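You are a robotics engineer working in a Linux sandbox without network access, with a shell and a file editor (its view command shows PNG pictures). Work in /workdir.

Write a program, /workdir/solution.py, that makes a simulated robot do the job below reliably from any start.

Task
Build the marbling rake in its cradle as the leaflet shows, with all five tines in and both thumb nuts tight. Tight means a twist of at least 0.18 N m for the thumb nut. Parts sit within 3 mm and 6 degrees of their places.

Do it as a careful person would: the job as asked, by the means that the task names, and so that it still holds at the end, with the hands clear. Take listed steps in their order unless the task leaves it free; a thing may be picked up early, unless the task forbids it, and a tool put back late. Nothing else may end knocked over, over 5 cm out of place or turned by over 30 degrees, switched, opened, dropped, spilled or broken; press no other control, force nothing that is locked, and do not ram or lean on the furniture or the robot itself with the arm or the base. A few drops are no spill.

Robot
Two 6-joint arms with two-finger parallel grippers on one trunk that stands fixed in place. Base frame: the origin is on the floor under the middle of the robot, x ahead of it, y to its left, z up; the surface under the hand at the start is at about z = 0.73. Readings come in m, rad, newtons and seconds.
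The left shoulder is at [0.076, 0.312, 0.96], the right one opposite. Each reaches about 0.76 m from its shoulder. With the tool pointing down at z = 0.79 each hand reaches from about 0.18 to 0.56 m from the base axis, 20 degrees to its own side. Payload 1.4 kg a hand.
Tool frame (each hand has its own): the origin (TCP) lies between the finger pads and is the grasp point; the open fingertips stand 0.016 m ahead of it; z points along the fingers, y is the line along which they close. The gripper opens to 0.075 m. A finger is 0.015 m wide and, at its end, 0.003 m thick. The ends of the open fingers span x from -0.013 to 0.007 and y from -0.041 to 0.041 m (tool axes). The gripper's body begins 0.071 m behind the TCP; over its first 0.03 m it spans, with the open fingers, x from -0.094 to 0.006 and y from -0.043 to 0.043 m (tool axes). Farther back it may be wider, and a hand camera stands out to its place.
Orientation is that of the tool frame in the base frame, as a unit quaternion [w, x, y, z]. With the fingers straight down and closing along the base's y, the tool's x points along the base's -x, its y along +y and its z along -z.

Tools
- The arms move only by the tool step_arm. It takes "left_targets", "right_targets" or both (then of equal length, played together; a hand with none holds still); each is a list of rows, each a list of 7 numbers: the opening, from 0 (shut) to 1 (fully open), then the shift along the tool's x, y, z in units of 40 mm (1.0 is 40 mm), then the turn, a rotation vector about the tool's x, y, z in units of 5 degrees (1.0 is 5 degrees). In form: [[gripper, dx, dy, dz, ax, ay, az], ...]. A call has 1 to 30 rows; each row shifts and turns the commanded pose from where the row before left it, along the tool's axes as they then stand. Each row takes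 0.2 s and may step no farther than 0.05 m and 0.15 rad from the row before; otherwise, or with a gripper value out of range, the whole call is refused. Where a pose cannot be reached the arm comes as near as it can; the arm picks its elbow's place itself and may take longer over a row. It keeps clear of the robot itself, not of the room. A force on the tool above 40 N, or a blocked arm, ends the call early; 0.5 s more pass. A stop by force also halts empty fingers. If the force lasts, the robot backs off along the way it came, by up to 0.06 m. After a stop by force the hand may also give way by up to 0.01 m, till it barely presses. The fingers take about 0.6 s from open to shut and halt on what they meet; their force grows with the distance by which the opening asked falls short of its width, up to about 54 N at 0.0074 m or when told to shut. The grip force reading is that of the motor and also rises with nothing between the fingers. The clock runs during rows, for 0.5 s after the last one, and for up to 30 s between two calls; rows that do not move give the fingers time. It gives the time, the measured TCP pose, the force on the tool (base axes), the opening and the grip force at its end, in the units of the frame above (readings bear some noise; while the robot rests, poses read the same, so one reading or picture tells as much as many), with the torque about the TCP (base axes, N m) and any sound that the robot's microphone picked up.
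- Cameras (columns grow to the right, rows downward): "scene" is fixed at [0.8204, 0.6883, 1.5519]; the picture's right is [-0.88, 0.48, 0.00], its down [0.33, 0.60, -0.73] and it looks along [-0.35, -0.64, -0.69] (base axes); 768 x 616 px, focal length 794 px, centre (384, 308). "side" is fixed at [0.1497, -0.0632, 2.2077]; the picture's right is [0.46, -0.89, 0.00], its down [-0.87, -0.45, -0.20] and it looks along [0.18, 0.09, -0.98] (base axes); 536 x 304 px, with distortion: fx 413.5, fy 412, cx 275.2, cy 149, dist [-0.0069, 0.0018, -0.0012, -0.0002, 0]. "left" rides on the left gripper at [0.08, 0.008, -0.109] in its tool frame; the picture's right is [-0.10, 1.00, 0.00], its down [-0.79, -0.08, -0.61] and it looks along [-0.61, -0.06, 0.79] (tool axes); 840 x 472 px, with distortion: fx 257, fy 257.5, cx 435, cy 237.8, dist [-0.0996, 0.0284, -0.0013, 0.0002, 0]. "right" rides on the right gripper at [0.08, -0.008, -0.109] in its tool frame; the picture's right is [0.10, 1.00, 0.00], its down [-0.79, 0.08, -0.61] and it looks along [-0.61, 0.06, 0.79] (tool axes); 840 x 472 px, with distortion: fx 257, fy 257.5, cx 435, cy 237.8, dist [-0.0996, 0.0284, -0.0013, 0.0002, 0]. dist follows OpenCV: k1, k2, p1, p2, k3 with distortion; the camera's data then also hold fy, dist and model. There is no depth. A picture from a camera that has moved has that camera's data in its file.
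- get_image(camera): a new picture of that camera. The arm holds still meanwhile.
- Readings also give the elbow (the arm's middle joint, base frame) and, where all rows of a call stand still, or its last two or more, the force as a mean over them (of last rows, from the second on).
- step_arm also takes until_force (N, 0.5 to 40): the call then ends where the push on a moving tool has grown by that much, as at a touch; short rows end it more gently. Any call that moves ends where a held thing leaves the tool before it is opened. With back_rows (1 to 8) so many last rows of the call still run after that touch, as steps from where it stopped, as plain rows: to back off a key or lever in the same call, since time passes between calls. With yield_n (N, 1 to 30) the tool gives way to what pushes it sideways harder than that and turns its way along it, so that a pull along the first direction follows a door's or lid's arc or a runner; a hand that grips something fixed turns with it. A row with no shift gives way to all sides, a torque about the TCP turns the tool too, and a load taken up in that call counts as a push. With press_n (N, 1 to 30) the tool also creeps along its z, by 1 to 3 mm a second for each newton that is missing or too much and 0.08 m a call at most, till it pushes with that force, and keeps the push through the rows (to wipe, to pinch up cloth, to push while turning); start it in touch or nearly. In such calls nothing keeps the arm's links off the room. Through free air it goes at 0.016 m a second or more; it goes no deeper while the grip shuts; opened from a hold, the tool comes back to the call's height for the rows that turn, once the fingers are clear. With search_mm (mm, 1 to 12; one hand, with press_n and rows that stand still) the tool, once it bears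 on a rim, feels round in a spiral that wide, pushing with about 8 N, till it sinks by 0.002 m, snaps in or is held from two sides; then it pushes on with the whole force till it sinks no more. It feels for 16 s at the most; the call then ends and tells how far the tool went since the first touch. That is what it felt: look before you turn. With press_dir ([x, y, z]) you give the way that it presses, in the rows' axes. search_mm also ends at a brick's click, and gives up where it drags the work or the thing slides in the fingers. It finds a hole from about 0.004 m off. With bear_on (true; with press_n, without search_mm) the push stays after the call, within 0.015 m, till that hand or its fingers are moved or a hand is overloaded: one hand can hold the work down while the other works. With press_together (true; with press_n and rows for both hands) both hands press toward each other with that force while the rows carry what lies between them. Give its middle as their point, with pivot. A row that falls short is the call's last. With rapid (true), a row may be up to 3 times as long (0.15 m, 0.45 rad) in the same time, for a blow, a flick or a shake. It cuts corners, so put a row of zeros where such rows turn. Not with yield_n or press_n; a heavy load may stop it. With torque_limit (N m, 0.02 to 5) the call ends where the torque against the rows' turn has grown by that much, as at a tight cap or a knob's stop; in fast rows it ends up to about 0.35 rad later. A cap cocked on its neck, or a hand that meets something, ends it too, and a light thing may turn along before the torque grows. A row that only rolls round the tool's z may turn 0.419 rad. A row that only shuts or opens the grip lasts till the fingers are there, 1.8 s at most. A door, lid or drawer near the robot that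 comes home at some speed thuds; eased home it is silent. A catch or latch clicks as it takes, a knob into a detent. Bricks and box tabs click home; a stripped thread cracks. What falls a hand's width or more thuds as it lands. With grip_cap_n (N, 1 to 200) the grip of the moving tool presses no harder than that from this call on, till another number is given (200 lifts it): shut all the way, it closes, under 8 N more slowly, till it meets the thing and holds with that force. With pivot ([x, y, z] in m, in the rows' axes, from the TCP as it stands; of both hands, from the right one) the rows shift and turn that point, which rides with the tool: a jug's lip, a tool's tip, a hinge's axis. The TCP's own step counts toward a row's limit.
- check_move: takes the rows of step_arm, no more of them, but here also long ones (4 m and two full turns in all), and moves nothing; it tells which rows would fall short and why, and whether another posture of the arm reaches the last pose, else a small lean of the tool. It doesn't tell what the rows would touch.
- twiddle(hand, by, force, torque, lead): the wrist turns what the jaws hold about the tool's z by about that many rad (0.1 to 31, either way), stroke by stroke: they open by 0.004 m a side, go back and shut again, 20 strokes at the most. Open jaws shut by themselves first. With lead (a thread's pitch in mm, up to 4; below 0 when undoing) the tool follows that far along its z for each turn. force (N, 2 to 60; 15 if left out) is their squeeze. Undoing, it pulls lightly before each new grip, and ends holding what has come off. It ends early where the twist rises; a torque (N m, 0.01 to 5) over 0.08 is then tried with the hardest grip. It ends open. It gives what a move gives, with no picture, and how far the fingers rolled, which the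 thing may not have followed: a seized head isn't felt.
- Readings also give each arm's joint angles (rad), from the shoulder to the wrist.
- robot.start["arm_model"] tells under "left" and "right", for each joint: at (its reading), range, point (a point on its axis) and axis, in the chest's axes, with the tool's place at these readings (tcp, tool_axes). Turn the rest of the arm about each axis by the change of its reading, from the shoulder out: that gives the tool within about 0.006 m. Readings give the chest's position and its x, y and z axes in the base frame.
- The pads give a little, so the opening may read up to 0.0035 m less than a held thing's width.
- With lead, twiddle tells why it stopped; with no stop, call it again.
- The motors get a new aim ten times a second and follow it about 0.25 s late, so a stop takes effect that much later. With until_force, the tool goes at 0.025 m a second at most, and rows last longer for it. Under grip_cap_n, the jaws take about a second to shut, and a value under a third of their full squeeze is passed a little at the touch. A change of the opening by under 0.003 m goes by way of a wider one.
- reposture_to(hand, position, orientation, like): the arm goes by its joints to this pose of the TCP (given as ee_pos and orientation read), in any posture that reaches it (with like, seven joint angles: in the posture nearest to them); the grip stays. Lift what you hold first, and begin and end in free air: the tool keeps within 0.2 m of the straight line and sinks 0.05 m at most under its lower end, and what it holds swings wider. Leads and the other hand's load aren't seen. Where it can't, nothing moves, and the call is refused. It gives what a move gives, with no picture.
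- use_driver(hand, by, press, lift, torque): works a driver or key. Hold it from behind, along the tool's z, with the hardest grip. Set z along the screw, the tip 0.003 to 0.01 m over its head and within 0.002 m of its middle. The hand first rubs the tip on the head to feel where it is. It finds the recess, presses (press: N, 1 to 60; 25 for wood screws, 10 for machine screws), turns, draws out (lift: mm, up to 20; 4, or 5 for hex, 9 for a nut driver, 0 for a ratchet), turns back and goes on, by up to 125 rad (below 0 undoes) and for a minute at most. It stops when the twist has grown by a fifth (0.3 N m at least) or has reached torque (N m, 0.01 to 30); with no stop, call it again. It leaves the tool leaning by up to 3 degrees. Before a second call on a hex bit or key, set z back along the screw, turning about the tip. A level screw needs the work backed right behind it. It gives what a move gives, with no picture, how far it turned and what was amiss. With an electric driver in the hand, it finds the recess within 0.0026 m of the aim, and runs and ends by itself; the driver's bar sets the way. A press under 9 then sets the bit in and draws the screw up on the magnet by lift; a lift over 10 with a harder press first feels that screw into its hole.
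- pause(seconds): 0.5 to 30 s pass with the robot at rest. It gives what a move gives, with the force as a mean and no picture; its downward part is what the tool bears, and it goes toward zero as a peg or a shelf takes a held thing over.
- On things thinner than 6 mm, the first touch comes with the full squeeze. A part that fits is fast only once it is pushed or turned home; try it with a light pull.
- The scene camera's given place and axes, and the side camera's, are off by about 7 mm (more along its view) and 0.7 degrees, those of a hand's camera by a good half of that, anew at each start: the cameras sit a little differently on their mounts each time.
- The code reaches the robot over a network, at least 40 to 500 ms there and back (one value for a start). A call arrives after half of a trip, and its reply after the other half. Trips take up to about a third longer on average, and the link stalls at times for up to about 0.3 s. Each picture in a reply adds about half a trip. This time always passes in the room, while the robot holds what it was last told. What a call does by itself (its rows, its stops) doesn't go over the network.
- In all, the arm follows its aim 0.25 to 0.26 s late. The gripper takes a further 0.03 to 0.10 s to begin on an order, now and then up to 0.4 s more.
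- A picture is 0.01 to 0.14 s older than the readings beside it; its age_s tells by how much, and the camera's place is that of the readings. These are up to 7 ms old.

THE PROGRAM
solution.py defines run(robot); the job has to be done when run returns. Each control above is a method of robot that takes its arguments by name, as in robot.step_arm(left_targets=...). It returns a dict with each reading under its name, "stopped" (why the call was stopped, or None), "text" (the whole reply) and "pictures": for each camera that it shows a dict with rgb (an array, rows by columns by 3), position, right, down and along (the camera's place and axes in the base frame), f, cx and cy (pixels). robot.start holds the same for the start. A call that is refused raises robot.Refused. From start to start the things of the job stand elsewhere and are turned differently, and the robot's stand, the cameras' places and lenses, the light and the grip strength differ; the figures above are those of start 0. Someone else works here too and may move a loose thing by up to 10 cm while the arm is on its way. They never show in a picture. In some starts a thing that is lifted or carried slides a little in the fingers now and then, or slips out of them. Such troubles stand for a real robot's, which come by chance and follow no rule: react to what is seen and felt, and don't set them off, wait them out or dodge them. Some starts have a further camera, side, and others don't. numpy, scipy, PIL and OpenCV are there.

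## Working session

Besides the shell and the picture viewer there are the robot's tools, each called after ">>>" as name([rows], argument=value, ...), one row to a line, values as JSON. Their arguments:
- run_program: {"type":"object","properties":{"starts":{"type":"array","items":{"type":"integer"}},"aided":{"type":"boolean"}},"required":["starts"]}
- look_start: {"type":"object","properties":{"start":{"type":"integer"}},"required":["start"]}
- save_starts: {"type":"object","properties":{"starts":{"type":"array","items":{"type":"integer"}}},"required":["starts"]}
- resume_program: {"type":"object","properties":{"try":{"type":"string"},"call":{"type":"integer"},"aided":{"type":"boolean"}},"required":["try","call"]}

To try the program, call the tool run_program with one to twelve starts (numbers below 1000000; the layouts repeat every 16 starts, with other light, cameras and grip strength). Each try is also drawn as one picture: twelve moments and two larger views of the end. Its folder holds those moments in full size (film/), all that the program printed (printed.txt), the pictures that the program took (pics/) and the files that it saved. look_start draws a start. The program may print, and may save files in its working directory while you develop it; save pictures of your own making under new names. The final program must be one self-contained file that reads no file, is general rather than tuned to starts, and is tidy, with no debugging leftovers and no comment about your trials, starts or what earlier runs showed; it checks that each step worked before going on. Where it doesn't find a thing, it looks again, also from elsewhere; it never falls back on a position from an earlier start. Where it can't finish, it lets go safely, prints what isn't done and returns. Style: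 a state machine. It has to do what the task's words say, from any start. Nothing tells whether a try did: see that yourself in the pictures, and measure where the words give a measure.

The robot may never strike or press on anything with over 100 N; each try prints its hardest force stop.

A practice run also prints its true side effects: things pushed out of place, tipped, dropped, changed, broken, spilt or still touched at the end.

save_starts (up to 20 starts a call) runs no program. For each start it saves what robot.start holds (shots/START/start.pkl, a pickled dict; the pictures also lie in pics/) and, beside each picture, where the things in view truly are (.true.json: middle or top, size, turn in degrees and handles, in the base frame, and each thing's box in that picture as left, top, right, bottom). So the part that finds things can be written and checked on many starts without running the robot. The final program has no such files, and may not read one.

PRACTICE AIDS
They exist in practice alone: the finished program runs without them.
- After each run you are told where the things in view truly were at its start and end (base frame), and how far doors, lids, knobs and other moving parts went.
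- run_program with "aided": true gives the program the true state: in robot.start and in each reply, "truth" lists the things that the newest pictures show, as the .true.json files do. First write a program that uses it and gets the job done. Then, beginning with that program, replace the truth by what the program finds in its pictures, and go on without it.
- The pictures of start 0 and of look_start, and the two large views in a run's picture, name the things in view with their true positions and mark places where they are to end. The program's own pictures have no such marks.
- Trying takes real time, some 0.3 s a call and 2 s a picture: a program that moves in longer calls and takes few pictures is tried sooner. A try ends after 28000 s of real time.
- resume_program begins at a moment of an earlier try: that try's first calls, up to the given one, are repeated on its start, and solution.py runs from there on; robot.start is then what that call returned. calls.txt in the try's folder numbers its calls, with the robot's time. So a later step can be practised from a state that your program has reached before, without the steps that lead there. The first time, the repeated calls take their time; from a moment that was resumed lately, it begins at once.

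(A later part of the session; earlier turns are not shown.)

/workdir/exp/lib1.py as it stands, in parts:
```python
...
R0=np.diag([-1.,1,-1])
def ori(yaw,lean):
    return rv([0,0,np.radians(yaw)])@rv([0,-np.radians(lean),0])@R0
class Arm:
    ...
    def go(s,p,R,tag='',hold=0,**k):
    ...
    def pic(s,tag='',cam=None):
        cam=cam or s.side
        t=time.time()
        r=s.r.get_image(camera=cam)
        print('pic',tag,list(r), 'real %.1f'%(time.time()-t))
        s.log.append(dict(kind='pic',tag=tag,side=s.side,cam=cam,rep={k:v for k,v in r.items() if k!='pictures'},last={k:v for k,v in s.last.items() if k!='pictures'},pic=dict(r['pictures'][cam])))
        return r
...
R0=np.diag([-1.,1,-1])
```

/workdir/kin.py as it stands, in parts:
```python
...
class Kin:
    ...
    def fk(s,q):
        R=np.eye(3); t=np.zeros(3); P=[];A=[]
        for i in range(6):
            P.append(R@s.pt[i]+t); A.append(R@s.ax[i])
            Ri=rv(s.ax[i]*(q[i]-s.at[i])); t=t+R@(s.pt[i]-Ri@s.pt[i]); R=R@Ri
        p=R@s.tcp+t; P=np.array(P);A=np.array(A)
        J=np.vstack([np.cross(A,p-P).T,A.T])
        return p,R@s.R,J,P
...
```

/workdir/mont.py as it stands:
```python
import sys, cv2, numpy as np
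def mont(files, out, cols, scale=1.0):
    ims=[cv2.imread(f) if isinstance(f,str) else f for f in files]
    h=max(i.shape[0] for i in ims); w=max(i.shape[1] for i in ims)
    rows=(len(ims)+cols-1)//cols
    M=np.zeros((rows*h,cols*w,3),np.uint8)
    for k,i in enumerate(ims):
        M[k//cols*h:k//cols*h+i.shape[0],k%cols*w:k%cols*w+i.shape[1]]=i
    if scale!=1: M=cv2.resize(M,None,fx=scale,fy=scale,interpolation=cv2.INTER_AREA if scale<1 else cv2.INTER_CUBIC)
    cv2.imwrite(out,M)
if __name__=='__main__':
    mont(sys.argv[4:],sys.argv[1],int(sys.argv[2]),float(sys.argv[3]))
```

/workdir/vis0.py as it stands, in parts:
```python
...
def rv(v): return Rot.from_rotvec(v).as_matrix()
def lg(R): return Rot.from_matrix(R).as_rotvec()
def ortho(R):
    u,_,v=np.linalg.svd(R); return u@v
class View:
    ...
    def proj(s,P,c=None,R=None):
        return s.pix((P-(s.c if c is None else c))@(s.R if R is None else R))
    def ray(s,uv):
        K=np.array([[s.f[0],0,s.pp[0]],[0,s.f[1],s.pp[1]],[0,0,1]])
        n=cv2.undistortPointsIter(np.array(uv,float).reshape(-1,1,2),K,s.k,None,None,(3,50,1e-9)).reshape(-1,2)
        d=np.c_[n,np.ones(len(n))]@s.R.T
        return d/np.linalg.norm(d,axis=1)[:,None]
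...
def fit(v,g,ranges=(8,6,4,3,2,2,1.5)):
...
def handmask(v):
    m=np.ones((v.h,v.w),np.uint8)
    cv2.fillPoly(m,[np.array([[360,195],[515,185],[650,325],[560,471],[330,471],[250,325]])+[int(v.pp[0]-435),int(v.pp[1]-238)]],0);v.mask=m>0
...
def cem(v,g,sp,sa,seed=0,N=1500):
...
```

```bash
cd /workdir; cat > an6.py <<'E'
from vis0 import *
from kin import Kin
from scipy.optimize import least_squares
np.set_printoptions(suppress=True,linewidth=220,precision=1)
V=pickle.load(open('views.pkl','rb'))
def grav(K,q):
    p,R,J,P=K.fk(q);A=J[3:].T
    ms=[(1,(P[1]+P[2])/2,1.2),(2,(P[2]+P[3])/2,1.0),(3,P[3],0.4),(4,P[5],0.4),(5,P[5]+0.04*R[:,2],0.6)]
    return np.array([sum(m*9.8*np.cross(c-P[i],[0,0,-1])@A[i] for j,c,m in ms if j>=i) for i in range(6)])
for st in (1,3,7,9):
    model=pickle.load(open(f'runs/004_start{st}/log.pkl','rb'))[0]['model']
    for side in ('left','right'):
        K=Kin(model[side]);W=[v for v in V if v.st==st and v.side==side and v.q[0]>0.72 and v.q[2]>200]
        for v in W:
            v.j=np.array(v.last[side+'_joint angles'])[[0,1,3,4,5,6]]
            p,R,_,_=K.fk(v.j);v.mc=R.T@(v.c0+v.o-p);v.mR=R.T@v.R0;v.g=grav(K,v.j)
        def res(x,full=False):
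            out=[]
            for v in W:
                p,R,_,_=K.fk(v.j+x[:6]+x[18:24]*v.g*0.01)
                c=p+R@(v.mc+x[6:9]);Rc=R@rv(x[9:12])@v.mR
                b=K.pt[0];c=b+rv(x[15:18])@(c-b)+x[12:15];Rc=rv(x[15:18])@Rc
                out.append(np.r_[(v.c+v.o-c)*1000,lg(v.R@Rc.T)*1000/4])
            if full: return np.array(out)
            return np.r_[np.ravel(out),x/sg*0.5]
        for name,sg in (('off+mount',np.r_[[.05]*6,[.004]*3,[.008]*3,[1e-6]*6,[1e-6]*6]),('+base',np.r_[[.05]*6,[.004]*3,[.008]*3,[.01]*3,[.01]*3,[1e-6]*6]),('+grav',np.r_[[.05]*6,[.004]*3,[.008]*3,[1e-6]*6,[1]*6]),('all',np.r_[[.05]*6,[.004]*3,[.008]*3,[.01]*3,[.01]*3,[1]*6])):
            x=least_squares(res,np.zeros(24),x_scale=sg).x
            r=res(x,True)
            print(st,side,'%9s'%name,len(W),'rms',np.sqrt((r*r).mean(0))*[1,1,1,4,4,4],'dq',x[:6]*1000,'mount',x[6:12]*1000,'base',x[12:18]*1000,'g',x[18:]*10)
E
python3 an6.py
```

```text
1 left off+mount 12 rms [1.4 2.3 0.8 2.  2.7 2. ] dq [ -2.5  35.7 -40.   52.4  13.2 -67.1] mount [-1.7  2.3  1.1  8.1 -4.2  0. ] base [ 0. -0.  0.  0. -0.  0.] g [ 0. -0.  0.  0. -0. -0.]
1 left     +base 12 rms [0.4 1.1 0.5 1.2 2.9 2. ] dq [ -1.1  11.1  12.   31.5  13.8 -65.4] mount [ 1.1  2.9  0.7  8.6 -3.1  0.3] base [10.7 -4.7  1.6 -2.6 -6.7  0. ] g [0. 0. 0. 0. 0. 0.]
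1 left     +grav 12 rms [1.3 2.3 0.9 2.1 1.8 2. ] dq [ -2.4  34.1 -25.   51.2  13.1 -67. ] mount [-1.4  2.4  1.4  8.1 -4.1  0. ] base [ 0. -0.  0.  0. -0.  0.] g [-0.   0.3 -3.7  8.8 -2.5 -0. ]
1 left       all 12 rms [0.4 0.9 0.4 1.1 1.9 1.9] dq [ -0.1  -1.8  13.   34.9  15.5 -64.6] mount [ 1.1  2.9  1.4  8.  -5.8  0.4] base [11.8 -5.   0.9 -5.5 -8.   0. ] g [ 0.   1.3  0.1  4.6 14.7  0. ]
1 right off+mount 10 rms [0.6 2.  0.8 2.2 2.9 2.1] dq [  4.2  26.4 -30.7  45.   54.5  85.8] mount [ -6.5   2.1   4.2 -10.5   2.9   0.8] base [ 0.  0. -0. -0. -0.  0.] g [-0.  0.  0.  0.  0. -0.]
1 right     +base 10 rms [0.3 0.9 0.6 1.6 2.8 1.9] dq [11.2  4.2  0.7 41.1 51.8 92.9] mount [-4.8  2.2  3.2 -7.4  4.5  1.4] base [ 9.6  0.  -3.1  0.1 -7.4  0.4] g [-0.  0.  0.  0.  0. -0.]
1 right     +grav 10 rms [0.6 2.  0.9 2.2 2.2 2. ] dq [  4.1  25.2 -34.7  46.3  54.3  86. ] mount [ -6.5   2.2   4.7 -10.5   1.3   0.8] base [ 0.  0. -0. -0. -0.  0.] g [ 0.   0.1  0.5  3.2  6.7 -0. ]
1 right       all 10 rms [0.2 0.7 0.4 1.7 2.  2. ] dq [ 12.4 -19.3   4.6  48.8  54.7  93.7] mount [-5.2  2.4  2.7 -7.9  2.2  1.4] base [11.2  0.5 -6.4  3.8 -8.8  0.5] g [-0.   2.2 -0.7  2.5 11.3  0. ]
3 left off+mount 12 rms [0.6 1.6 1.4 3.5 3.6 2.4] dq [ -0.3  -5.3  13.  -15.9   5.5   0.7] mount [ 2.6  4.3  2.   3.4  1.1 -1.5] base [-0. -0.  0.  0. -0.  0.] g [0. 0. 0. 0. 0. 0.]
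3 left     +base 12 rms [0.6 1.6 1.1 2.6 3.8 2.1] dq [ -4.2  12.   15.  -24.3   2.4  -2.4] mount [ 2.8  4.8  2.4  5.3  3.1 -2.3] base [ -1.1  -1.7   2.8  -1.3 -13.1   0.2] g [ 0.  0.  0. -0.  0.  0.]
3 left     +grav 12 rms [0.5 1.5 0.9 3.5 4.  2.2] dq [ -0.2 -21.8  -5.4 -12.9   5.4   0.9] mount [ 1.9  4.3  2.5  3.3 -0.4 -1.5] base [ 0. -0.  0.  0. -0.  0.] g [ 0.   1.5  4.4 -7.3 10.5  0. ]
3 left       all 12 rms [0.4 1.3 0.7 2.6 4.  1.9] dq [ -3.3 -11.6   1.7 -14.1   4.4  -2. ] mount [ 1.8  4.7  1.6  4.7 -0.1 -2.3] base [  1.4  -2.6  -1.5  -5.4 -16.8   0.1] g [-0.   1.7  4.4 -8.8 22.8 -0. ]
3 right off+mount 12 rms [1.8 3.  1.  2.9 3.2 8.8] dq [  6.2  35.2 -47.5  50.7  36.2 -47.7] mount [ 0.7 -1.5 -1.3  0.5  5.7 -0.5] base [0. 0. 0. 0. 0. 0.] g [ 0.  0. -0. -0. -0.  0.]
3 right     +base 12 rms [0.9 1.5 1.  2.9 2.7 8.7] dq [  8.7   1.2  14.1  25.7  40.3 -45.9] mount [ 5.  -1.9 -0.3  0.6  4.  -0.5] base [11.7  4.3  3.7  3.4  1.2  0.3] g [0. 0. 0. 0. 0. 0.]
3 right     +grav 12 rms [1.7 3.  1.1 3.1 3.  8.8] dq [  6.2  28.6 -19.7  48.4  36.4 -47.7] mount [ 0.9 -1.6 -1.6  0.3  6.7 -0.4] base [0. 0. 0. 0. 0. 0.] g [-0.   0.8 -5.9  4.7 -6.2 -0. ]
3 right       all 12 rms [0.7 1.5 1.  2.5 2.4 8.7] dq [  9.9 -16.6   8.6  29.5  42.1 -45.2] mount [ 4.7 -1.8 -0.   1.3  1.7 -0.3] base [13.4  4.6  2.   6.4 -0.5  0.4] g [ 0.   1.3  2.3  0.8 13.5 -0. ]
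7 left off+mount 12 rms [1.1 1.3 0.9 2.4 3.1 2.8] dq [  5.6  -2.5   2.7  -2.6  17.8 -23.9] mount [ 4.7  1.7 -5.9 -4.   0.  -1.1] base [-0. -0.  0.  0. -0. -0.] g [0. 0. 0. 0. 0. 0.]
7 left     +base 12 rms [0.6 1.1 0.4 1.6 2.8 2.5] dq [ -4.6  11.4   0.4 -12.1  13.9 -31.5] mount [ 4.2  2.5 -5.9 -0.5  0.7 -0.6] base [-4.8 -3.   3.6  1.3 -4.7  0.2] g [-0.  0.  0.  0.  0. -0.]
7 left     +grav 12 rms [1.  1.2 0.5 2.2 1.9 2.5] dq [  6.  -20.8  11.   -2.2  18.  -22.8] mount [ 4.4  1.8 -5.  -3.8 -1.2 -0.9] base [-0. -0.  0.  0. -0. -0.] g [-0.   1.7 -1.6  5.7  8.1  0. ]
7 left       all 12 rms [0.5 1.  0.4 1.5 2.  2.3] dq [ -3.5   0.2  10.8  -8.8  16.4 -30.7] mount [ 4.2  2.5 -5.4 -0.8 -2.3 -0.6] base [-3.6 -3.5  2.5 -2.1 -5.3  0.1] g [-0.   1.  -1.9  5.6 16.9 -0. ]
7 right off+mount 11 rms [0.9 2.4 1.3 4.  2.9 3.7] dq [-23.1  27.4 -26.9  39.6 -36.3  64.5] mount [-4.6 -1.7  2.   3.  -1.6  3.9] base [ 0.  0.  0. -0. -0. -0.] g [-0.  0.  0.  0. -0. -0.]
7 right     +base 11 rms [0.7 0.8 1.  3.1 2.6 3.5] dq [-17.5   2.1  23.   21.9 -37.6  71.4] mount [-1.5 -0.5  2.2  4.7  0.9  2.2] base [12.6 -1.   1.5  0.4 -9.7 -0.7] g [ 0.  0.  0.  0.  0. -0.]
7 right     +grav 11 rms [1.  2.4 1.2 3.9 2.8 3.7] dq [-23.2  35.  -54.2  40.4 -36.   64.8] mount [-4.8 -1.6  2.4  2.5 -1.9  3.7] base [ 0.  0.  0. -0. -0. -0.] g [-0.  -1.2  5.8  0.2 -1.9 -0. ]
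7 right       all 11 rms [0.7 0.7 0.9 3.  2.1 3.6] dq [-17.5  -7.3   5.8  24.5 -37.6  71.1] mount [-1.8 -0.4  2.6  5.5 -1.   2.2] base [ 13.3  -0.8   1.2   1.6 -10.7  -0.7] g [-0.   0.9  4.2 -1.5  8.5 -0. ]
9 left off+mount 12 rms [1.1 1.6 1.9 3.5 4.5 2.7] dq [-12.8 -17.4  25.8 -27.  -35.6  10.2] mount [-0.8 -1.6  1.1 -0.6 -4.8  0.3] base [-0.  0. -0.  0. -0.  0.] g [-0.  0.  0.  0.  0. -0.]
9 left     +base 12 rms [0.7 1.3 1.1 2.6 4.4 2. ] dq [-15.2  19.8  -8.1 -21.5 -42.    9.6] mount [-2.8 -1.7  2.  -0.2 -1.7  0. ] base [ -7.6   2.3   1.7   1.5 -13.5   0.6] g [ 0.  0.  0.  0.  0. -0.]
9 left     +grav 12 rms [0.9 1.3 1.1 3.4 5.1 2.3] dq [-12.7 -36.8 -10.7 -20.4 -36.1  10.5] mount [-1.9 -1.7  2.4 -1.  -9.   0.3] base [-0.  0. -0.  0. -0.  0.] g [ 0.   1.7  8.2 -9.  25.6  0. ]
9 left       all 12 rms [0.5 1.1 0.8 2.1 4.6 1.9] dq [-14.3  -0.9 -21.1 -11.6 -40.1  10. ] mount [-3.6 -1.8  1.5 -0.8 -5.5  0.2] base [ -5.2   1.4  -2.2  -2.8 -17.8   0.6] g [ 0.   1.5  4.2 -7.3 26.6  0. ]
9 right off+mount 11 rms [0.5 1.1 1.1 3.5 2.6 2.4] dq [  2.  -13.3  21.7 -19.6  12.7  21. ] mount [ 0.4  1.2 -0.9  4.2  6.7  0.8] base [-0.  0.  0. -0. -0.  0.] g [ 0.  0.  0.  0.  0. -0.]
9 right     +base 11 rms [0.4 1.2 0.6 1.4 2.4 2.1] dq [ -2.1  12.6  17.  -28.8   8.8  19.5] mount [0.3 0.7 0.2 2.5 9.3 0.4] base [ -2.9   0.8   4.5   1.1 -15.1  -0.1] g [-0.  0.  0.  0.  0. -0.]
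9 right     +grav 11 rms [0.4 1.  0.7 3.3 1.8 2.3] dq [  2.2 -32.2  19.6 -18.7  12.5  21.7] mount [ 0.   1.2 -0.3  4.4  5.3  0.6] base [-0.  0.  0. -0. -0.  0.] g [-0.   1.8  0.6  2.   5.7 -0. ]
9 right       all 11 rms [0.4 1.  0.5 1.2 1.5 2. ] dq [ -1.   -3.2  11.3 -24.3  10.2  20.1] mount [0.  0.8 0.5 3.3 6.5 0.4] base [ -1.4   1.1   2.6   4.1 -16.8  -0. ] g [-0.   1.2  2.   1.3 15.  -0. ]
```

```bash
cd /workdir; cat exp/lib1.py > solution.py; cat >> solution.py <<'E'
def R2q(R):
    x=Rot.from_matrix(R).as_quat();return [float(v) for v in (x[3],x[0],x[1],x[2])]
def run(robot):
    log=[]
    log.append(dict(kind='start',o=np.array([0.555,0,0]),model=robot.start['arm_model']))
    L=Arm(robot,'left',log);R=Arm(robot,'right',log)
    def rep(A,p,M):
        t=time.time()
        A.last=robot.reposture_to(hand=A.side,position=list(p),orientation=R2q(M));A.cp=np.array(p);A.cR=M
        print('repost',A.last['text'][:600] if len(log)<2 else '',time.time()-t)
        A.go(A.cp,A.cR,'after')
    rep(L,[0.36,0.2,0.90],ori(0,0))
    for g in (1,0.7,0.4,0.2,0):
        L.g=g;L.go(L.cp,L.cR,'g',hold=3);L.pic('own%g'%g)
    L.g=0.4
    rep(L,[0.42,0.03,0.86],ori(0,20));L.pic('L1')
    R.g=1
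    rep(R,[0.40,-0.11,0.94],ori(90,45));R.pic('R1')
    rep(R,[0.36,-0.10,0.90],ori(65,45));R.pic('R2')
    rep(L,[0.42,0.0,0.84],ori(-80,10));L.pic('L3');R.pic('R3')
    R.pic('scene','scene')
    rep(R,[0.30,-0.40,1.0],ori(0,0))
    rep(L,[0.66,0.154,0.85],ori(0,52));L.pic('h1')
    rep(L,[0.64,0.20,0.86],ori(-35,48));L.pic('h2')
    rep(L,[0.50,0.301,0.81],ori(0,10));L.pic('n1')
    rep(L,[0.30,0.40,1.0],ori(0,0))
    pickle.dump(log,open('log.pkl','wb'))
    print('.'*1900)
E
sed -i "s/print('.'\*1900)/print(' '*1900)/" solution.py
```

```text
(no output)
```

>>> run_program(starts=[0])

```text
start 0: the program ran to its end; ended at 40 s after 39 calls; force stops 0; side effects: none; picture: runs/005_start0/film.png
truly, at the start (base frame, m): round tine middle [0.52, 0.22, 0.775], turned -90.0 degrees; round tine middle [0.52, 0.165, 0.775], turned -90.0 degrees; round tine middle [0.52, -0.22, 0.775], turned -90.0 degrees; flat tine middle [0.58, 0.195, 0.775], turned -90.0 degrees; flat tine middle [0.52, -0.165, 0.775], turned -90.0 degrees; handle bar middle [0.708, 0.154, 0.765], turned 96.0 degrees; thumb nut middle [0.47, 0.301, 0.738], turned 100.0 degrees; thumb nut middle [0.51, -0.082, 0.749], turned -36.0 degrees; orange poured coaster middle [0.575, -0.54, 0.734], turned -93.0 degrees; purple poured coaster middle [0.565, 0.545, 0.734], turned -86.0 degrees
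truly, at the end (base frame, m): round tine middle [0.52, 0.22, 0.775], turned -90.0 degrees; round tine middle [0.52, 0.165, 0.775], turned -90.0 degrees; round tine middle [0.52, -0.22, 0.775], turned -90.0 degrees; flat tine middle [0.58, 0.195, 0.775], turned -90.0 degrees; flat tine middle [0.52, -0.165, 0.775], turned -90.0 degrees; handle bar middle [0.708, 0.154, 0.765], turned 96.0 degrees; thumb nut middle [0.47, 0.301, 0.738], turned 100.0 degrees; thumb nut middle [0.51, -0.082, 0.749], turned -36.0 degrees; purple poured coaster middle [0.565, 0.545, 0.734], turned -86.0 degrees; orange poured coaster middle [0.575, -0.54, 0.734], turned -93.0 degrees
1, 0.04] 0.0301 None [] real 0.8
pic h2 ['stopped', 'text', 'taken', 'pictures'] real 1.7
repost  1.308431625366211
after left t 37.0 cmd [0.5   0.301 0.81 ] err mm [-1.  -0.8 -5.8] deg [-0.2   0.6  -0.36] q [-0.002, 0.803, 0.0, 1.396, 0.78, 1.567, -0.007] F [5.1, 0.4, -0.7] [0.0, -0.01, -0.06] 0.0301 None [] real 0.9
pic n1 ['stopped', 'text', 'taken', 'pictures'] real 2.1
repost  1.4629361629486084
after left t 39.9 cmd [0.3 0.4 1. ] err mm [1.6 0.4 3.2] deg [ 0.46 -0.57  0.  ] q [-0.335, 0.108, 0.0, 1.618, 1.403, 1.576, -0.335] F [0.9, -0.4, 1.1] [0.02, 0.04, 0.03] 0.0301 None [] real 0.8
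```

```bash
cd /workdir; grep -v '^pic\|^ *$' runs/005_start0/printed.txt | cut -c1-190 | grep 'after\|repost' | head -20; cat > an7.py <<'E'
from vis0 import *
from mont import mont
np.set_printoptions(suppress=True,linewidth=200,precision=2)
log=pickle.load(open('runs/005_start0/log.pkl','rb'));o=log[0]['o'];V={}
for e in log:
    if e['kind']!='pic' or e['cam']=='scene': continue
    v=View(e['pic']);v.c-=o;v.c0-=o;handmask(v);v.last=e['last'];v.side=e['side'];v.o=o
    if v.side=='left': v.R=rv(np.radians([3,1.3,-3]))@v.R;v.c+=[0.001,0.006,0]
    best=None;c,R=v.c.copy(),v.R.copy()
    for seed in range(3):
        v.c,v.R=c.copy(),R.copy()
        cem(v,G,0.004 if v.side=='left' else 0.008,0.02 if v.side=='left' else 0.05,seed);f=fit(v,G,(4,3,2,2,1.5))
        if best is None or f[0]>best[0][0]: best=(f,v.c,v.R)
    f,v.c,v.R=best
    print(e['tag'],np.array(f),(v.c-v.c0)*1000,np.degrees(lg(v.R@v.R0.T)));V[e['tag']]=v
pickle.dump(V,open('views5.pkl','wb'))
g=lambda v:(255*(v.rgb[::-1,::-1,::-1]/255.)**0.6).astype(np.uint8)
mont([g(V[k]) for k in ('R1','R2','R3','h1','h2','n1')],'v/a.png',2)
E
python3 an7.py
```

```text
repost time_s: 1.5
after left t 2.5 cmd [0.36 0.2  0.9 ] err mm [ 2.5 -1.7  5. ] deg [-0.57 -1.03 -0.34] q [0.283, 0.356, 0.0, 1.702, 1.065, 1.566, 0.279] F [0.3, 0.0, 1.7] [-0.02, -0.02, -0.03] 0.075 None [] 
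repost  1.5422451496124268
after left t 16.3 cmd [0.42 0.03 0.86] err mm [-1.9 -2.7  4.5] deg [-0.6  -0.17 -0.57] q [0.67, 0.616, 0.0, 1.47, 0.766, 1.777, 0.632] F [-3.1, 2.7, 0.1] [-0.05, 0.03, -0.02] 0.0301 None [] 
repost  1.5774483680725098
after right t 19.3 cmd [ 0.4  -0.11  0.94] err mm [ 1.1 -0.3  4.6] deg [ 0.   -0.67 -0.28] q [0.295, 0.251, 0.0, 1.766, 0.827, 0.833, -1.159] F [0.5, -0.7, 1.7] [-0.01, 0.05, -0.04] 0.075 No
repost  1.3065412044525146
after right t 22.2 cmd [ 0.36 -0.1   0.9 ] err mm [ 2.4  0.4 -0.3] deg [0.01 0.21 0.16] q [0.429, 0.017, 0.0, 2.274, 0.202, 1.094, -0.543] F [3.9, 1.2, -0.2] [-0.01, 0.05, 0.03] 0.075 None [
repost  1.5054702758789062
after left t 25.1 cmd [0.42 0.   0.84] err mm [2.5 1.9 4.8] deg [-0.2  -0.71  0.73] q [0.71, 0.853, 0.0, 1.133, 1.007, 1.468, -0.667] F [-5.6, 4.5, 0.1] [-0.01, -0.05, 0.03] 0.0301 None [] r
repost  1.5131633281707764
after right t 29.0 cmd [ 0.3 -0.4  1. ] err mm [-1.2  0.7 -1.6] deg [ 0.11 -0.11  0.57] q [-0.337, 0.105, 0.0, 1.642, 1.393, 1.567, -0.347] F [-2.3, 1.1, -2.9] [0.0, -0.02, 0.04] 0.075 None 
repost  1.1260268688201904
after left t 31.4 cmd [0.66  0.154 0.85 ] err mm [3.7 0.6 9.9] deg [-0.05 -1.23 -0.15] q [0.284, 0.878, 0.0, 1.292, 0.063, 1.796, 0.173] F [0.4, 0.6, 1.3] [0.0, -0.01, -0.04] 0.0301 None [] 
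repost  1.0819382667541504
after left t 34.1 cmd [0.64 0.2  0.86] err mm [ 0.3  1.6 -9.4] deg [0.23 0.65 0.62] q [0.089, 0.85, 0.0, 1.304, 0.23, 1.201, -0.361] F [8.0, 0.0, -0.6] [0.03, -0.01, 0.04] 0.0301 None [] rea
repost  1.308431625366211
after left t 37.0 cmd [0.5   0.301 0.81 ] err mm [-1.  -0.8 -5.8] deg [-0.2   0.6  -0.36] q [-0.002, 0.803, 0.0, 1.396, 0.78, 1.567, -0.007] F [5.1, 0.4, -0.7] [0.0, -0.01, -0.06] 0.0301 Non
repost  1.4629361629486084
after left t 39.9 cmd [0.3 0.4 1. ] err mm [1.6 0.4 3.2] deg [ 0.46 -0.57  0.  ] q [-0.335, 0.108, 0.0, 1.618, 1.403, 1.576, -0.335] F [0.9, -0.4, 1.1] [0.02, 0.04, 0.03] 0.0301 None [] real
own1 [  0.93   0.23 283.  ] [3.5  6.7  7.24] [ 1.72  1.18 -3.78]
own0.7 [  0.92   0.23 285.  ] [3.33 6.68 7.16] [ 1.74  1.17 -3.79]
own0.4 [  0.93   0.23 287.  ] [3.16 6.72 7.24] [ 1.74  1.15 -3.74]
own0.2 [  0.91   0.23 288.  ] [3.36 6.32 7.29] [ 1.76  1.17 -3.74]
own0 [  0.9    0.23 289.  ] [3.3  6.9  7.47] [ 1.72  1.19 -3.81]
L1 [  0.88   0.29 554.  ] [1.68 7.82 1.98] [ 4.02  0.76 -3.6 ]
R1 [  0.87   0.23 666.  ] [-3.86 -7.23  3.42] [-2.19  0.69 -0.66]
R2 [  0.9    0.25 540.  ] [-6.59 -6.41  1.73] [-2.06  0.44 -1.46]
L3 [  0.89   0.19 274.  ] [10.34  3.38  5.  ] [ 2.88  0.23 -3.33]
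R3 [  0.9    0.25 540.  ] [-6.68 -6.26  1.83] [-2.07  0.43 -1.5 ]
h1 [ 0.74  0.16 54.  ] [-2.07  7.    0.29] [ 4.21  2.18 -1.91]
h2 [  0.78   0.31 632.  ] [ 2.    5.25 -0.21] [ 2.93  0.81 -1.98]
n1 [  0.84   0.27 515.  ] [2.65 2.95 6.44] [ 1.43  1.86 -3.67]
```

View /workdir/v/a.png

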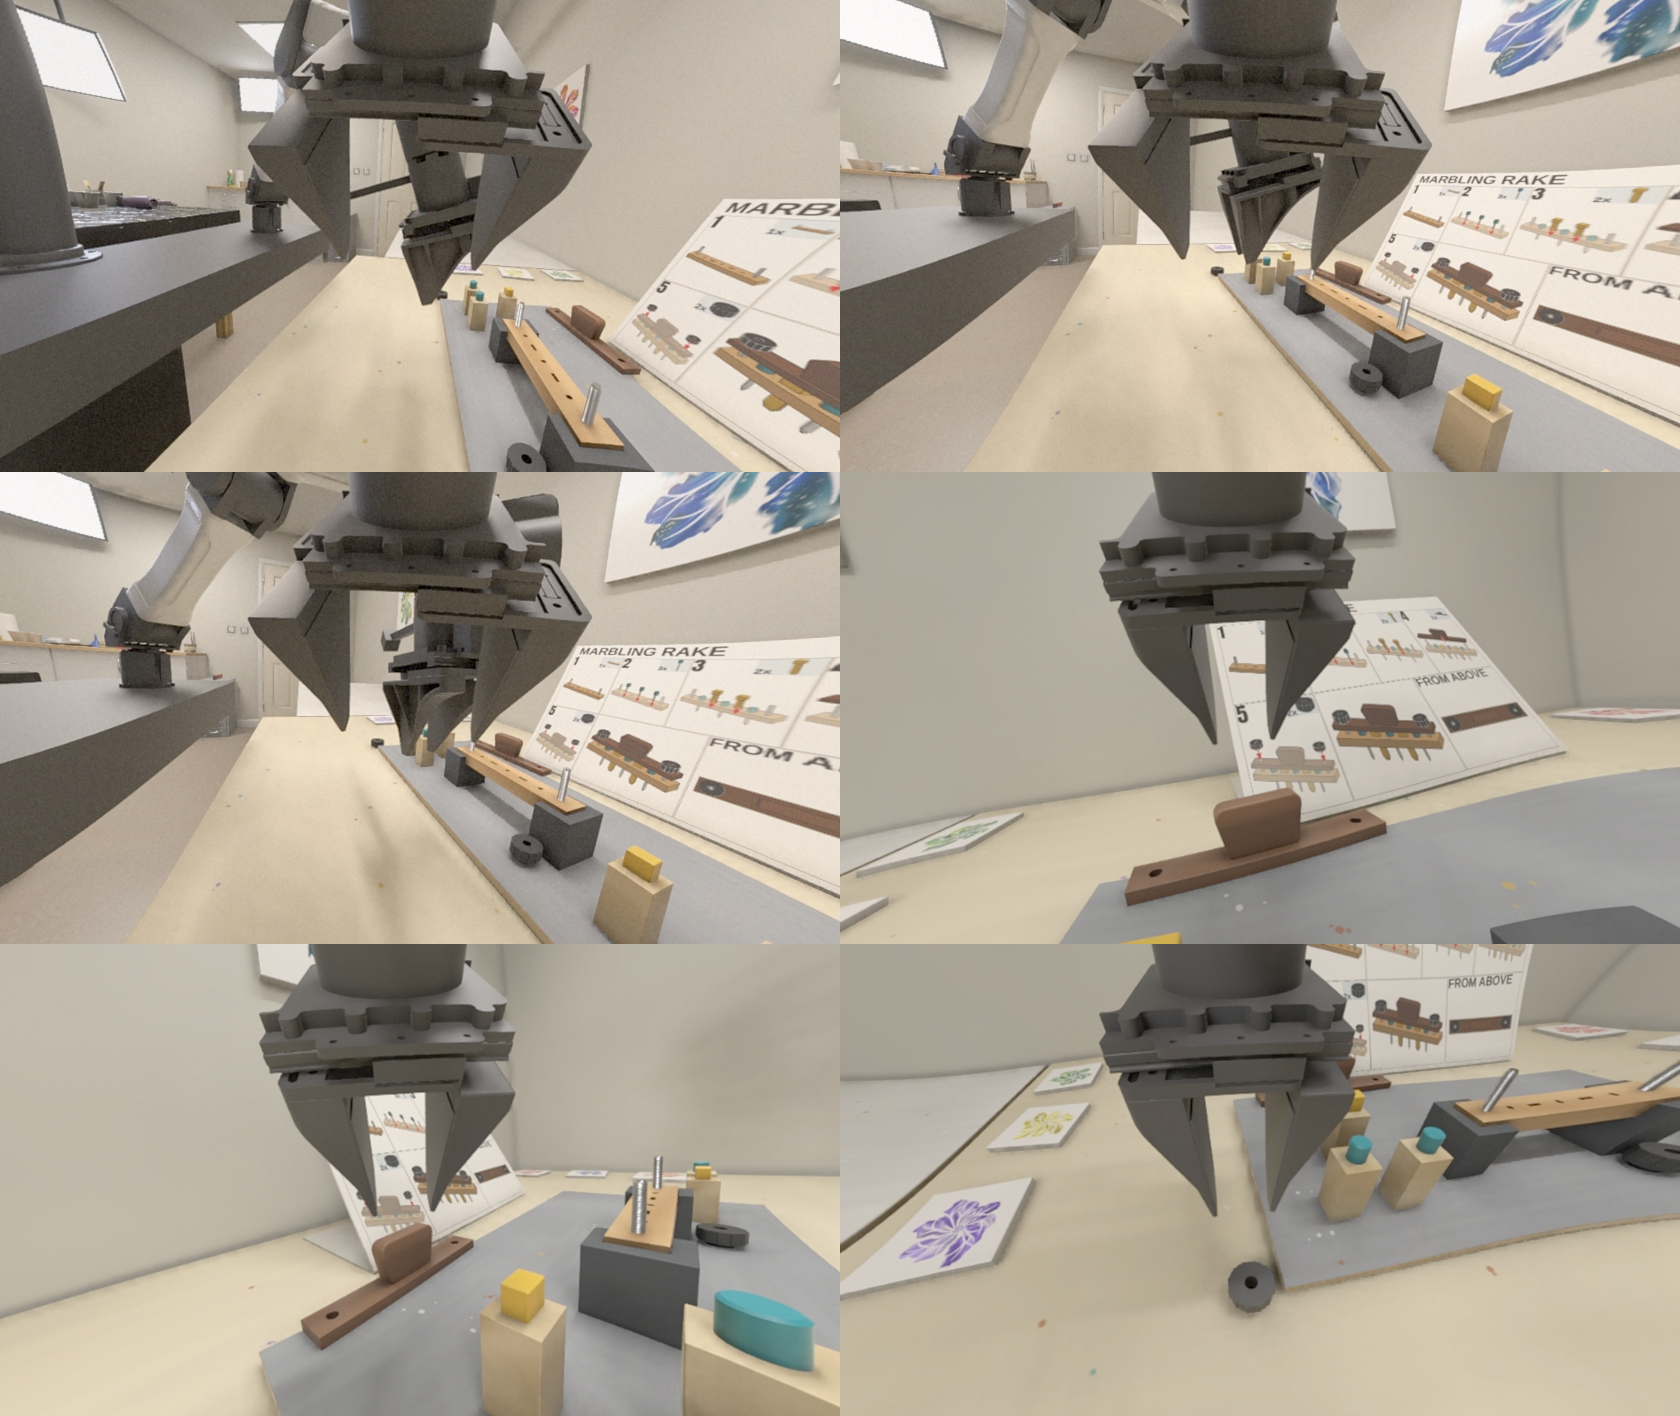

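```bash
cd /workdir; cat > zoom.py <<'E'
import cv2, numpy as np
def zoom(rgb,x0,y0,x1,y1,sc,g=0.55,pts=(),tick=10,lines=()):
    i=(255*(rgb[y0:y1,x0:x1,::-1]/255.)**g).astype(np.uint8)
    i=cv2.resize(i,None,fx=sc,fy=sc,interpolation=cv2.INTER_CUBIC)
    f=lambda u:(int(round((u[0]-x0+.5)*sc-.5)),int(round((u[1]-y0+.5)*sc-.5)))
    if tick:
        for x in range(-(-x0//tick)*tick,x1,tick):
            cv2.putText(i,str(x),(f((x,0))[0]-10,10),0,0.35,(255,0,0),1)
            for y in range(-(-y0//tick)*tick,y1,tick): cv2.circle(i,f((x,y)),1,(255,0,0),-1)
        for y in range(-(-y0//tick)*tick,y1,tick): cv2.putText(i,str(y),(0,f((0,y))[1]+4),0,0.35,(255,0,0),1)
    for u in pts:
        if np.abs(u).max()<5000: cv2.circle(i,f(u),1,(0,0,255),-1)
    for a,b in lines: cv2.line(i,f(a),f(b),(0,255,0),1)
    return i
E
python3 - <<'E'
from vis0 import *
from zoom import zoom
from mont import mont
V=pickle.load(open('views5.pkl','rb'))
a=zoom(V['R1'].rgb,345,155,465,330,5,0.45)
b=zoom(V['own0.4'].rgb,345,190,545,365,5,0.45)
cv2.imwrite('v/a.png',np.hstack([a,b]))
E
```

```text
(no output)
```

View /workdir/v/a.png

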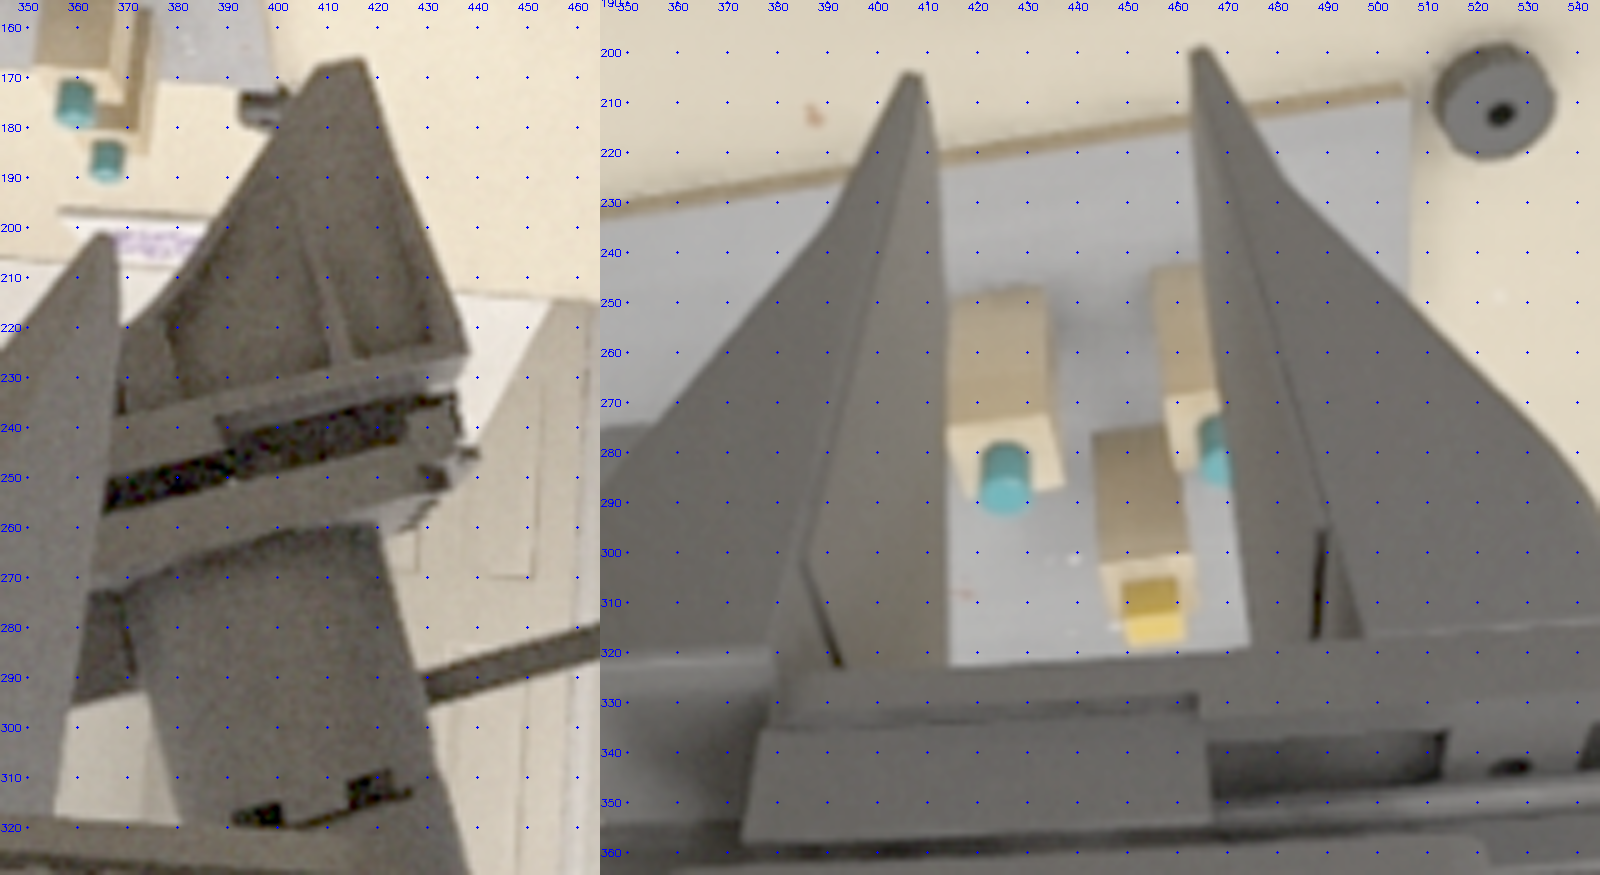

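```bash
cd /workdir; cat > an8.py <<'E'
from vis0 import *
from kin import Kin,ori
np.set_printoptions(suppress=True,linewidth=200,precision=2)
def q2R(q): return Rot.from_quat([q[1],q[2],q[3],q[0]]).as_matrix()
def apex(v,u0):
    g=cv2.resize(v.rgb.astype(np.float32).mean(2)[u0[1]-16:u0[1]+16,u0[0]-18:u0[0]+18],None,fx=8,fy=8,interpolation=cv2.INTER_CUBIC)
    bg=np.median(g[:16]);fg=np.percentile(g,3);m=(g<(bg+fg)/2).astype(np.uint8)
    n,l,st,_=cv2.connectedComponentsWithStats(m);k=1+st[1:,4].argmax();ys,xs=np.nonzero(l==k);y0=ys.min()
    if y0<8: return None
    return np.array([xs[ys==y0+12].mean(),y0-0.5])/8+1/16-0.5+[u0[0]-18,u0[1]-16]
# nominal mount
out={'left':[],'right':[]}
for i in range(16):
    s=pickle.load(open(f'shots/{i}/start.pkl','rb'))
    for side in out:
        v=View(s['pictures'][side]);m=s['arm_model'][side];Rt=ortho(np.array(m['tool_axes']).T);pt=np.array(s[side+'_ee_pos'])
        mc=Rt.T@(v.c-pt);mR=Rt.T@v.R
        if i<3: print(side,mc*1000,(mR*1000).T.ravel())
        v.c,v.R=mc,mR
        u=[apex(v,v.proj(np.array([0.003,sg*0.0385,0.016])).round().astype(int)) for sg in (-1,1)]
        if u[0] is None or u[1] is None: continue
        d=v.ray(u);A=np.c_[d[1],-d[0]];t=np.linalg.lstsq(A,[0,s[side+'_width']+0.0018,0],rcond=None)[0]
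        out[side].append(mc+(d[1]*t[0]+d[0]*t[1])/2)
for side in out:
    a=np.array(out[side])*1000;print(side,len(a),np.median(a,0),a.std(0));print(a.T)
V=pickle.load(open('views5.pkl','rb'))
v=V['own1'];Rt=q2R(v.last['left_orientation']);mc=Rt.T@(v.c0+v.o-v.last['left_ee_pos']);mR=Rt.T@v.R0
print(mc*1000)
for k in ('own1','own0.7','own0.4','own0.2'):
    v=V[k];v.c,v.R=mc,mR;w=v.last['left_width']
    u=[apex(v,v.proj(np.array([0.003,sg*(w/2+0.001),0.016])).round().astype(int)) for sg in (-1,1)]
    if u[0] is None or u[1] is None: continue
    d=v.ray(u);A=np.c_[d[1],-d[0]];t=np.linalg.lstsq(A,[0,w+0.0018,0],rcond=None)[0];print(k,w,u,(mc+(d[1]*t[0]+d[0]*t[1])/2)*1000,t)
L=V['L1'];Rt=L.R@mR.T;pt=L.c-Rt@mc;r=V['R1']
for u,y in (((417,166.3),-0.017),((408,167.2),-0.017),((377,216),-0.04),((438,225),-0.052),((369,221),-0.05),((422,263),0),((429,291),0),((370,275),0)):
    d=Rt.T@r.ray(u)[0];c=Rt.T@(r.c-pt);print(u,(c+d*(y-c[1])/d[1])*1000)
v=V['own0.4']
for u,y in (((409,204),-0.015),((385,302),-0.015),((412,240),-0.015),((414,320),-0.015),((462.5,200),0.015),((490,295),0.015),((474.5,318),0.015),((466,250),0.015)):
    d=v.ray(u)[0];print('own',u,(mc+d*(y-mc[1])/d[1])*1000)
for u in ((405,204),(390,235),(356,275),(467,199),(482,226),(535,279)):
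    d=v.ray(u)[0];print('own x=4',u,(mc+d*(0.004-mc[0])/d[0])*1000)
E
python3 an8.py
```

```text
left [  80.59    7.17 -109.49] [ -96.33  995.35    0.82 -788.38  -75.8  -610.5  -607.6   -59.46  792.02]
right [  80.27   -8.71 -108.99] [  98.39  995.15    0.29 -788.12   78.1  -610.55 -607.61   59.84  791.98]
left [  80.87    7.87 -109.78] [ -97.55  995.23    0.   -786.13  -77.05 -613.24 -610.31  -59.82  789.9 ]
right [  80.97   -7.96 -109.64] [  97.07  995.28   -0.2  -786.24   76.56 -613.16 -610.25   59.68  789.96]
left [  80.53    9.08 -109.47] [ -97.09  995.27    1.27 -786.59  -75.95 -612.79 -609.8   -60.5   790.24]
right [  80.92   -7.26 -109.42] [  97.95  995.19    1.35 -786.6    78.25 -612.49 -609.65   58.93  790.48]
left 12 [ 9.02  0.16 10.2 ] [1.99 2.15 3.51]
[[ 9.3   7.95  7.32  5.75 11.92 10.73  8.75 10.57 12.43  8.22  7.8  11.54]
 [ 0.8  -1.68 -0.09 -3.74  3.33  1.06  3.97  2.01 -0.44  0.41 -1.62 -1.91]
 [16.5  11.13 16.02  8.43  6.51 14.23  8.98 10.15  5.05 10.25 11.58  6.87]]
right 15 [ 4.55 -2.82 12.95] [3.48 3.76 5.69]
[[ 4.06 12.56  7.23  4.35  4.55 11.35  4.01 10.17  4.4   7.17  3.69 -0.11  2.85  8.55 10.14]
 [-2.82 -3.32 -5.79  2.33 -2.91  4.87 -2.66  0.15 -5.36 -0.24  1.07 -5.02 -7.74  5.33 -4.11]
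 [19.59  8.18 12.95 13.68 17.07  5.45 15.62 10.14 20.01 12.04 12.93 27.64 21.31  8.81 10.21]]
[  80.51    7.12 -109.58]
own1 0.075 [array([368.81, 207.12]), array([504.56, 195.38])] [ 9.27  0.91 16.51] [0.15 0.15]
own0.7 0.053 [array([387.25, 205.38]), array([485.06, 197.  ])] [ 9.73  0.93 15.7 ] [0.15 0.15]
own0.4 0.0301 [array([406.75, 203.75]), array([464.75, 198.62])] [10.87  0.99 13.64] [0.14 0.14]
own0.2 0.015 [array([419.69, 202.62]), array([451.56, 199.75])] [13.72  1.24  8.57] [0.14 0.14]
(417, 166.3) [  7.31 -17.    18.29]
(408, 167.2) [ -2.81 -17.    19.35]
(377, 216) [-48.42 -40.   -35.18]
(438, 225) [  3.71 -52.   -60.69]
(369, 221) [-56.39 -50.   -41.26]
(422, 263) [-14.06   0.   -86.03]
(429, 291) [ -14.87    0.   -117.14]
(370, 275) [-71.06   0.   -84.05]
own (409, 204) [  6.35 -15.    20.98]
own (385, 302) [ 16.32 -15.   -57.68]
own (412, 240) [-11.04 -15.     9.05]
own (414, 320) [-35.04 -15.   -29.31]
own (462.5, 200) [15.83 15.    3.76]
own (490, 295) [ 35.51  15.   -73.07]
own (474.5, 318) [-12.36  15.   -45.85]
own (466, 250) [-6.08 15.   -9.2 ]
own x=4 (405, 204) [  4.   -18.19  25.54]
own x=4 (390, 235) [  4.   -23.16  -4.87]
own x=4 (356, 275) [  4.   -34.5  -32.18]
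own x=4 (467, 199) [ 4.   19.19 25.24]
own x=4 (482, 226) [ 4.   23.89 -3.33]
own x=4 (535, 279) [  4.    39.19 -41.32]
```

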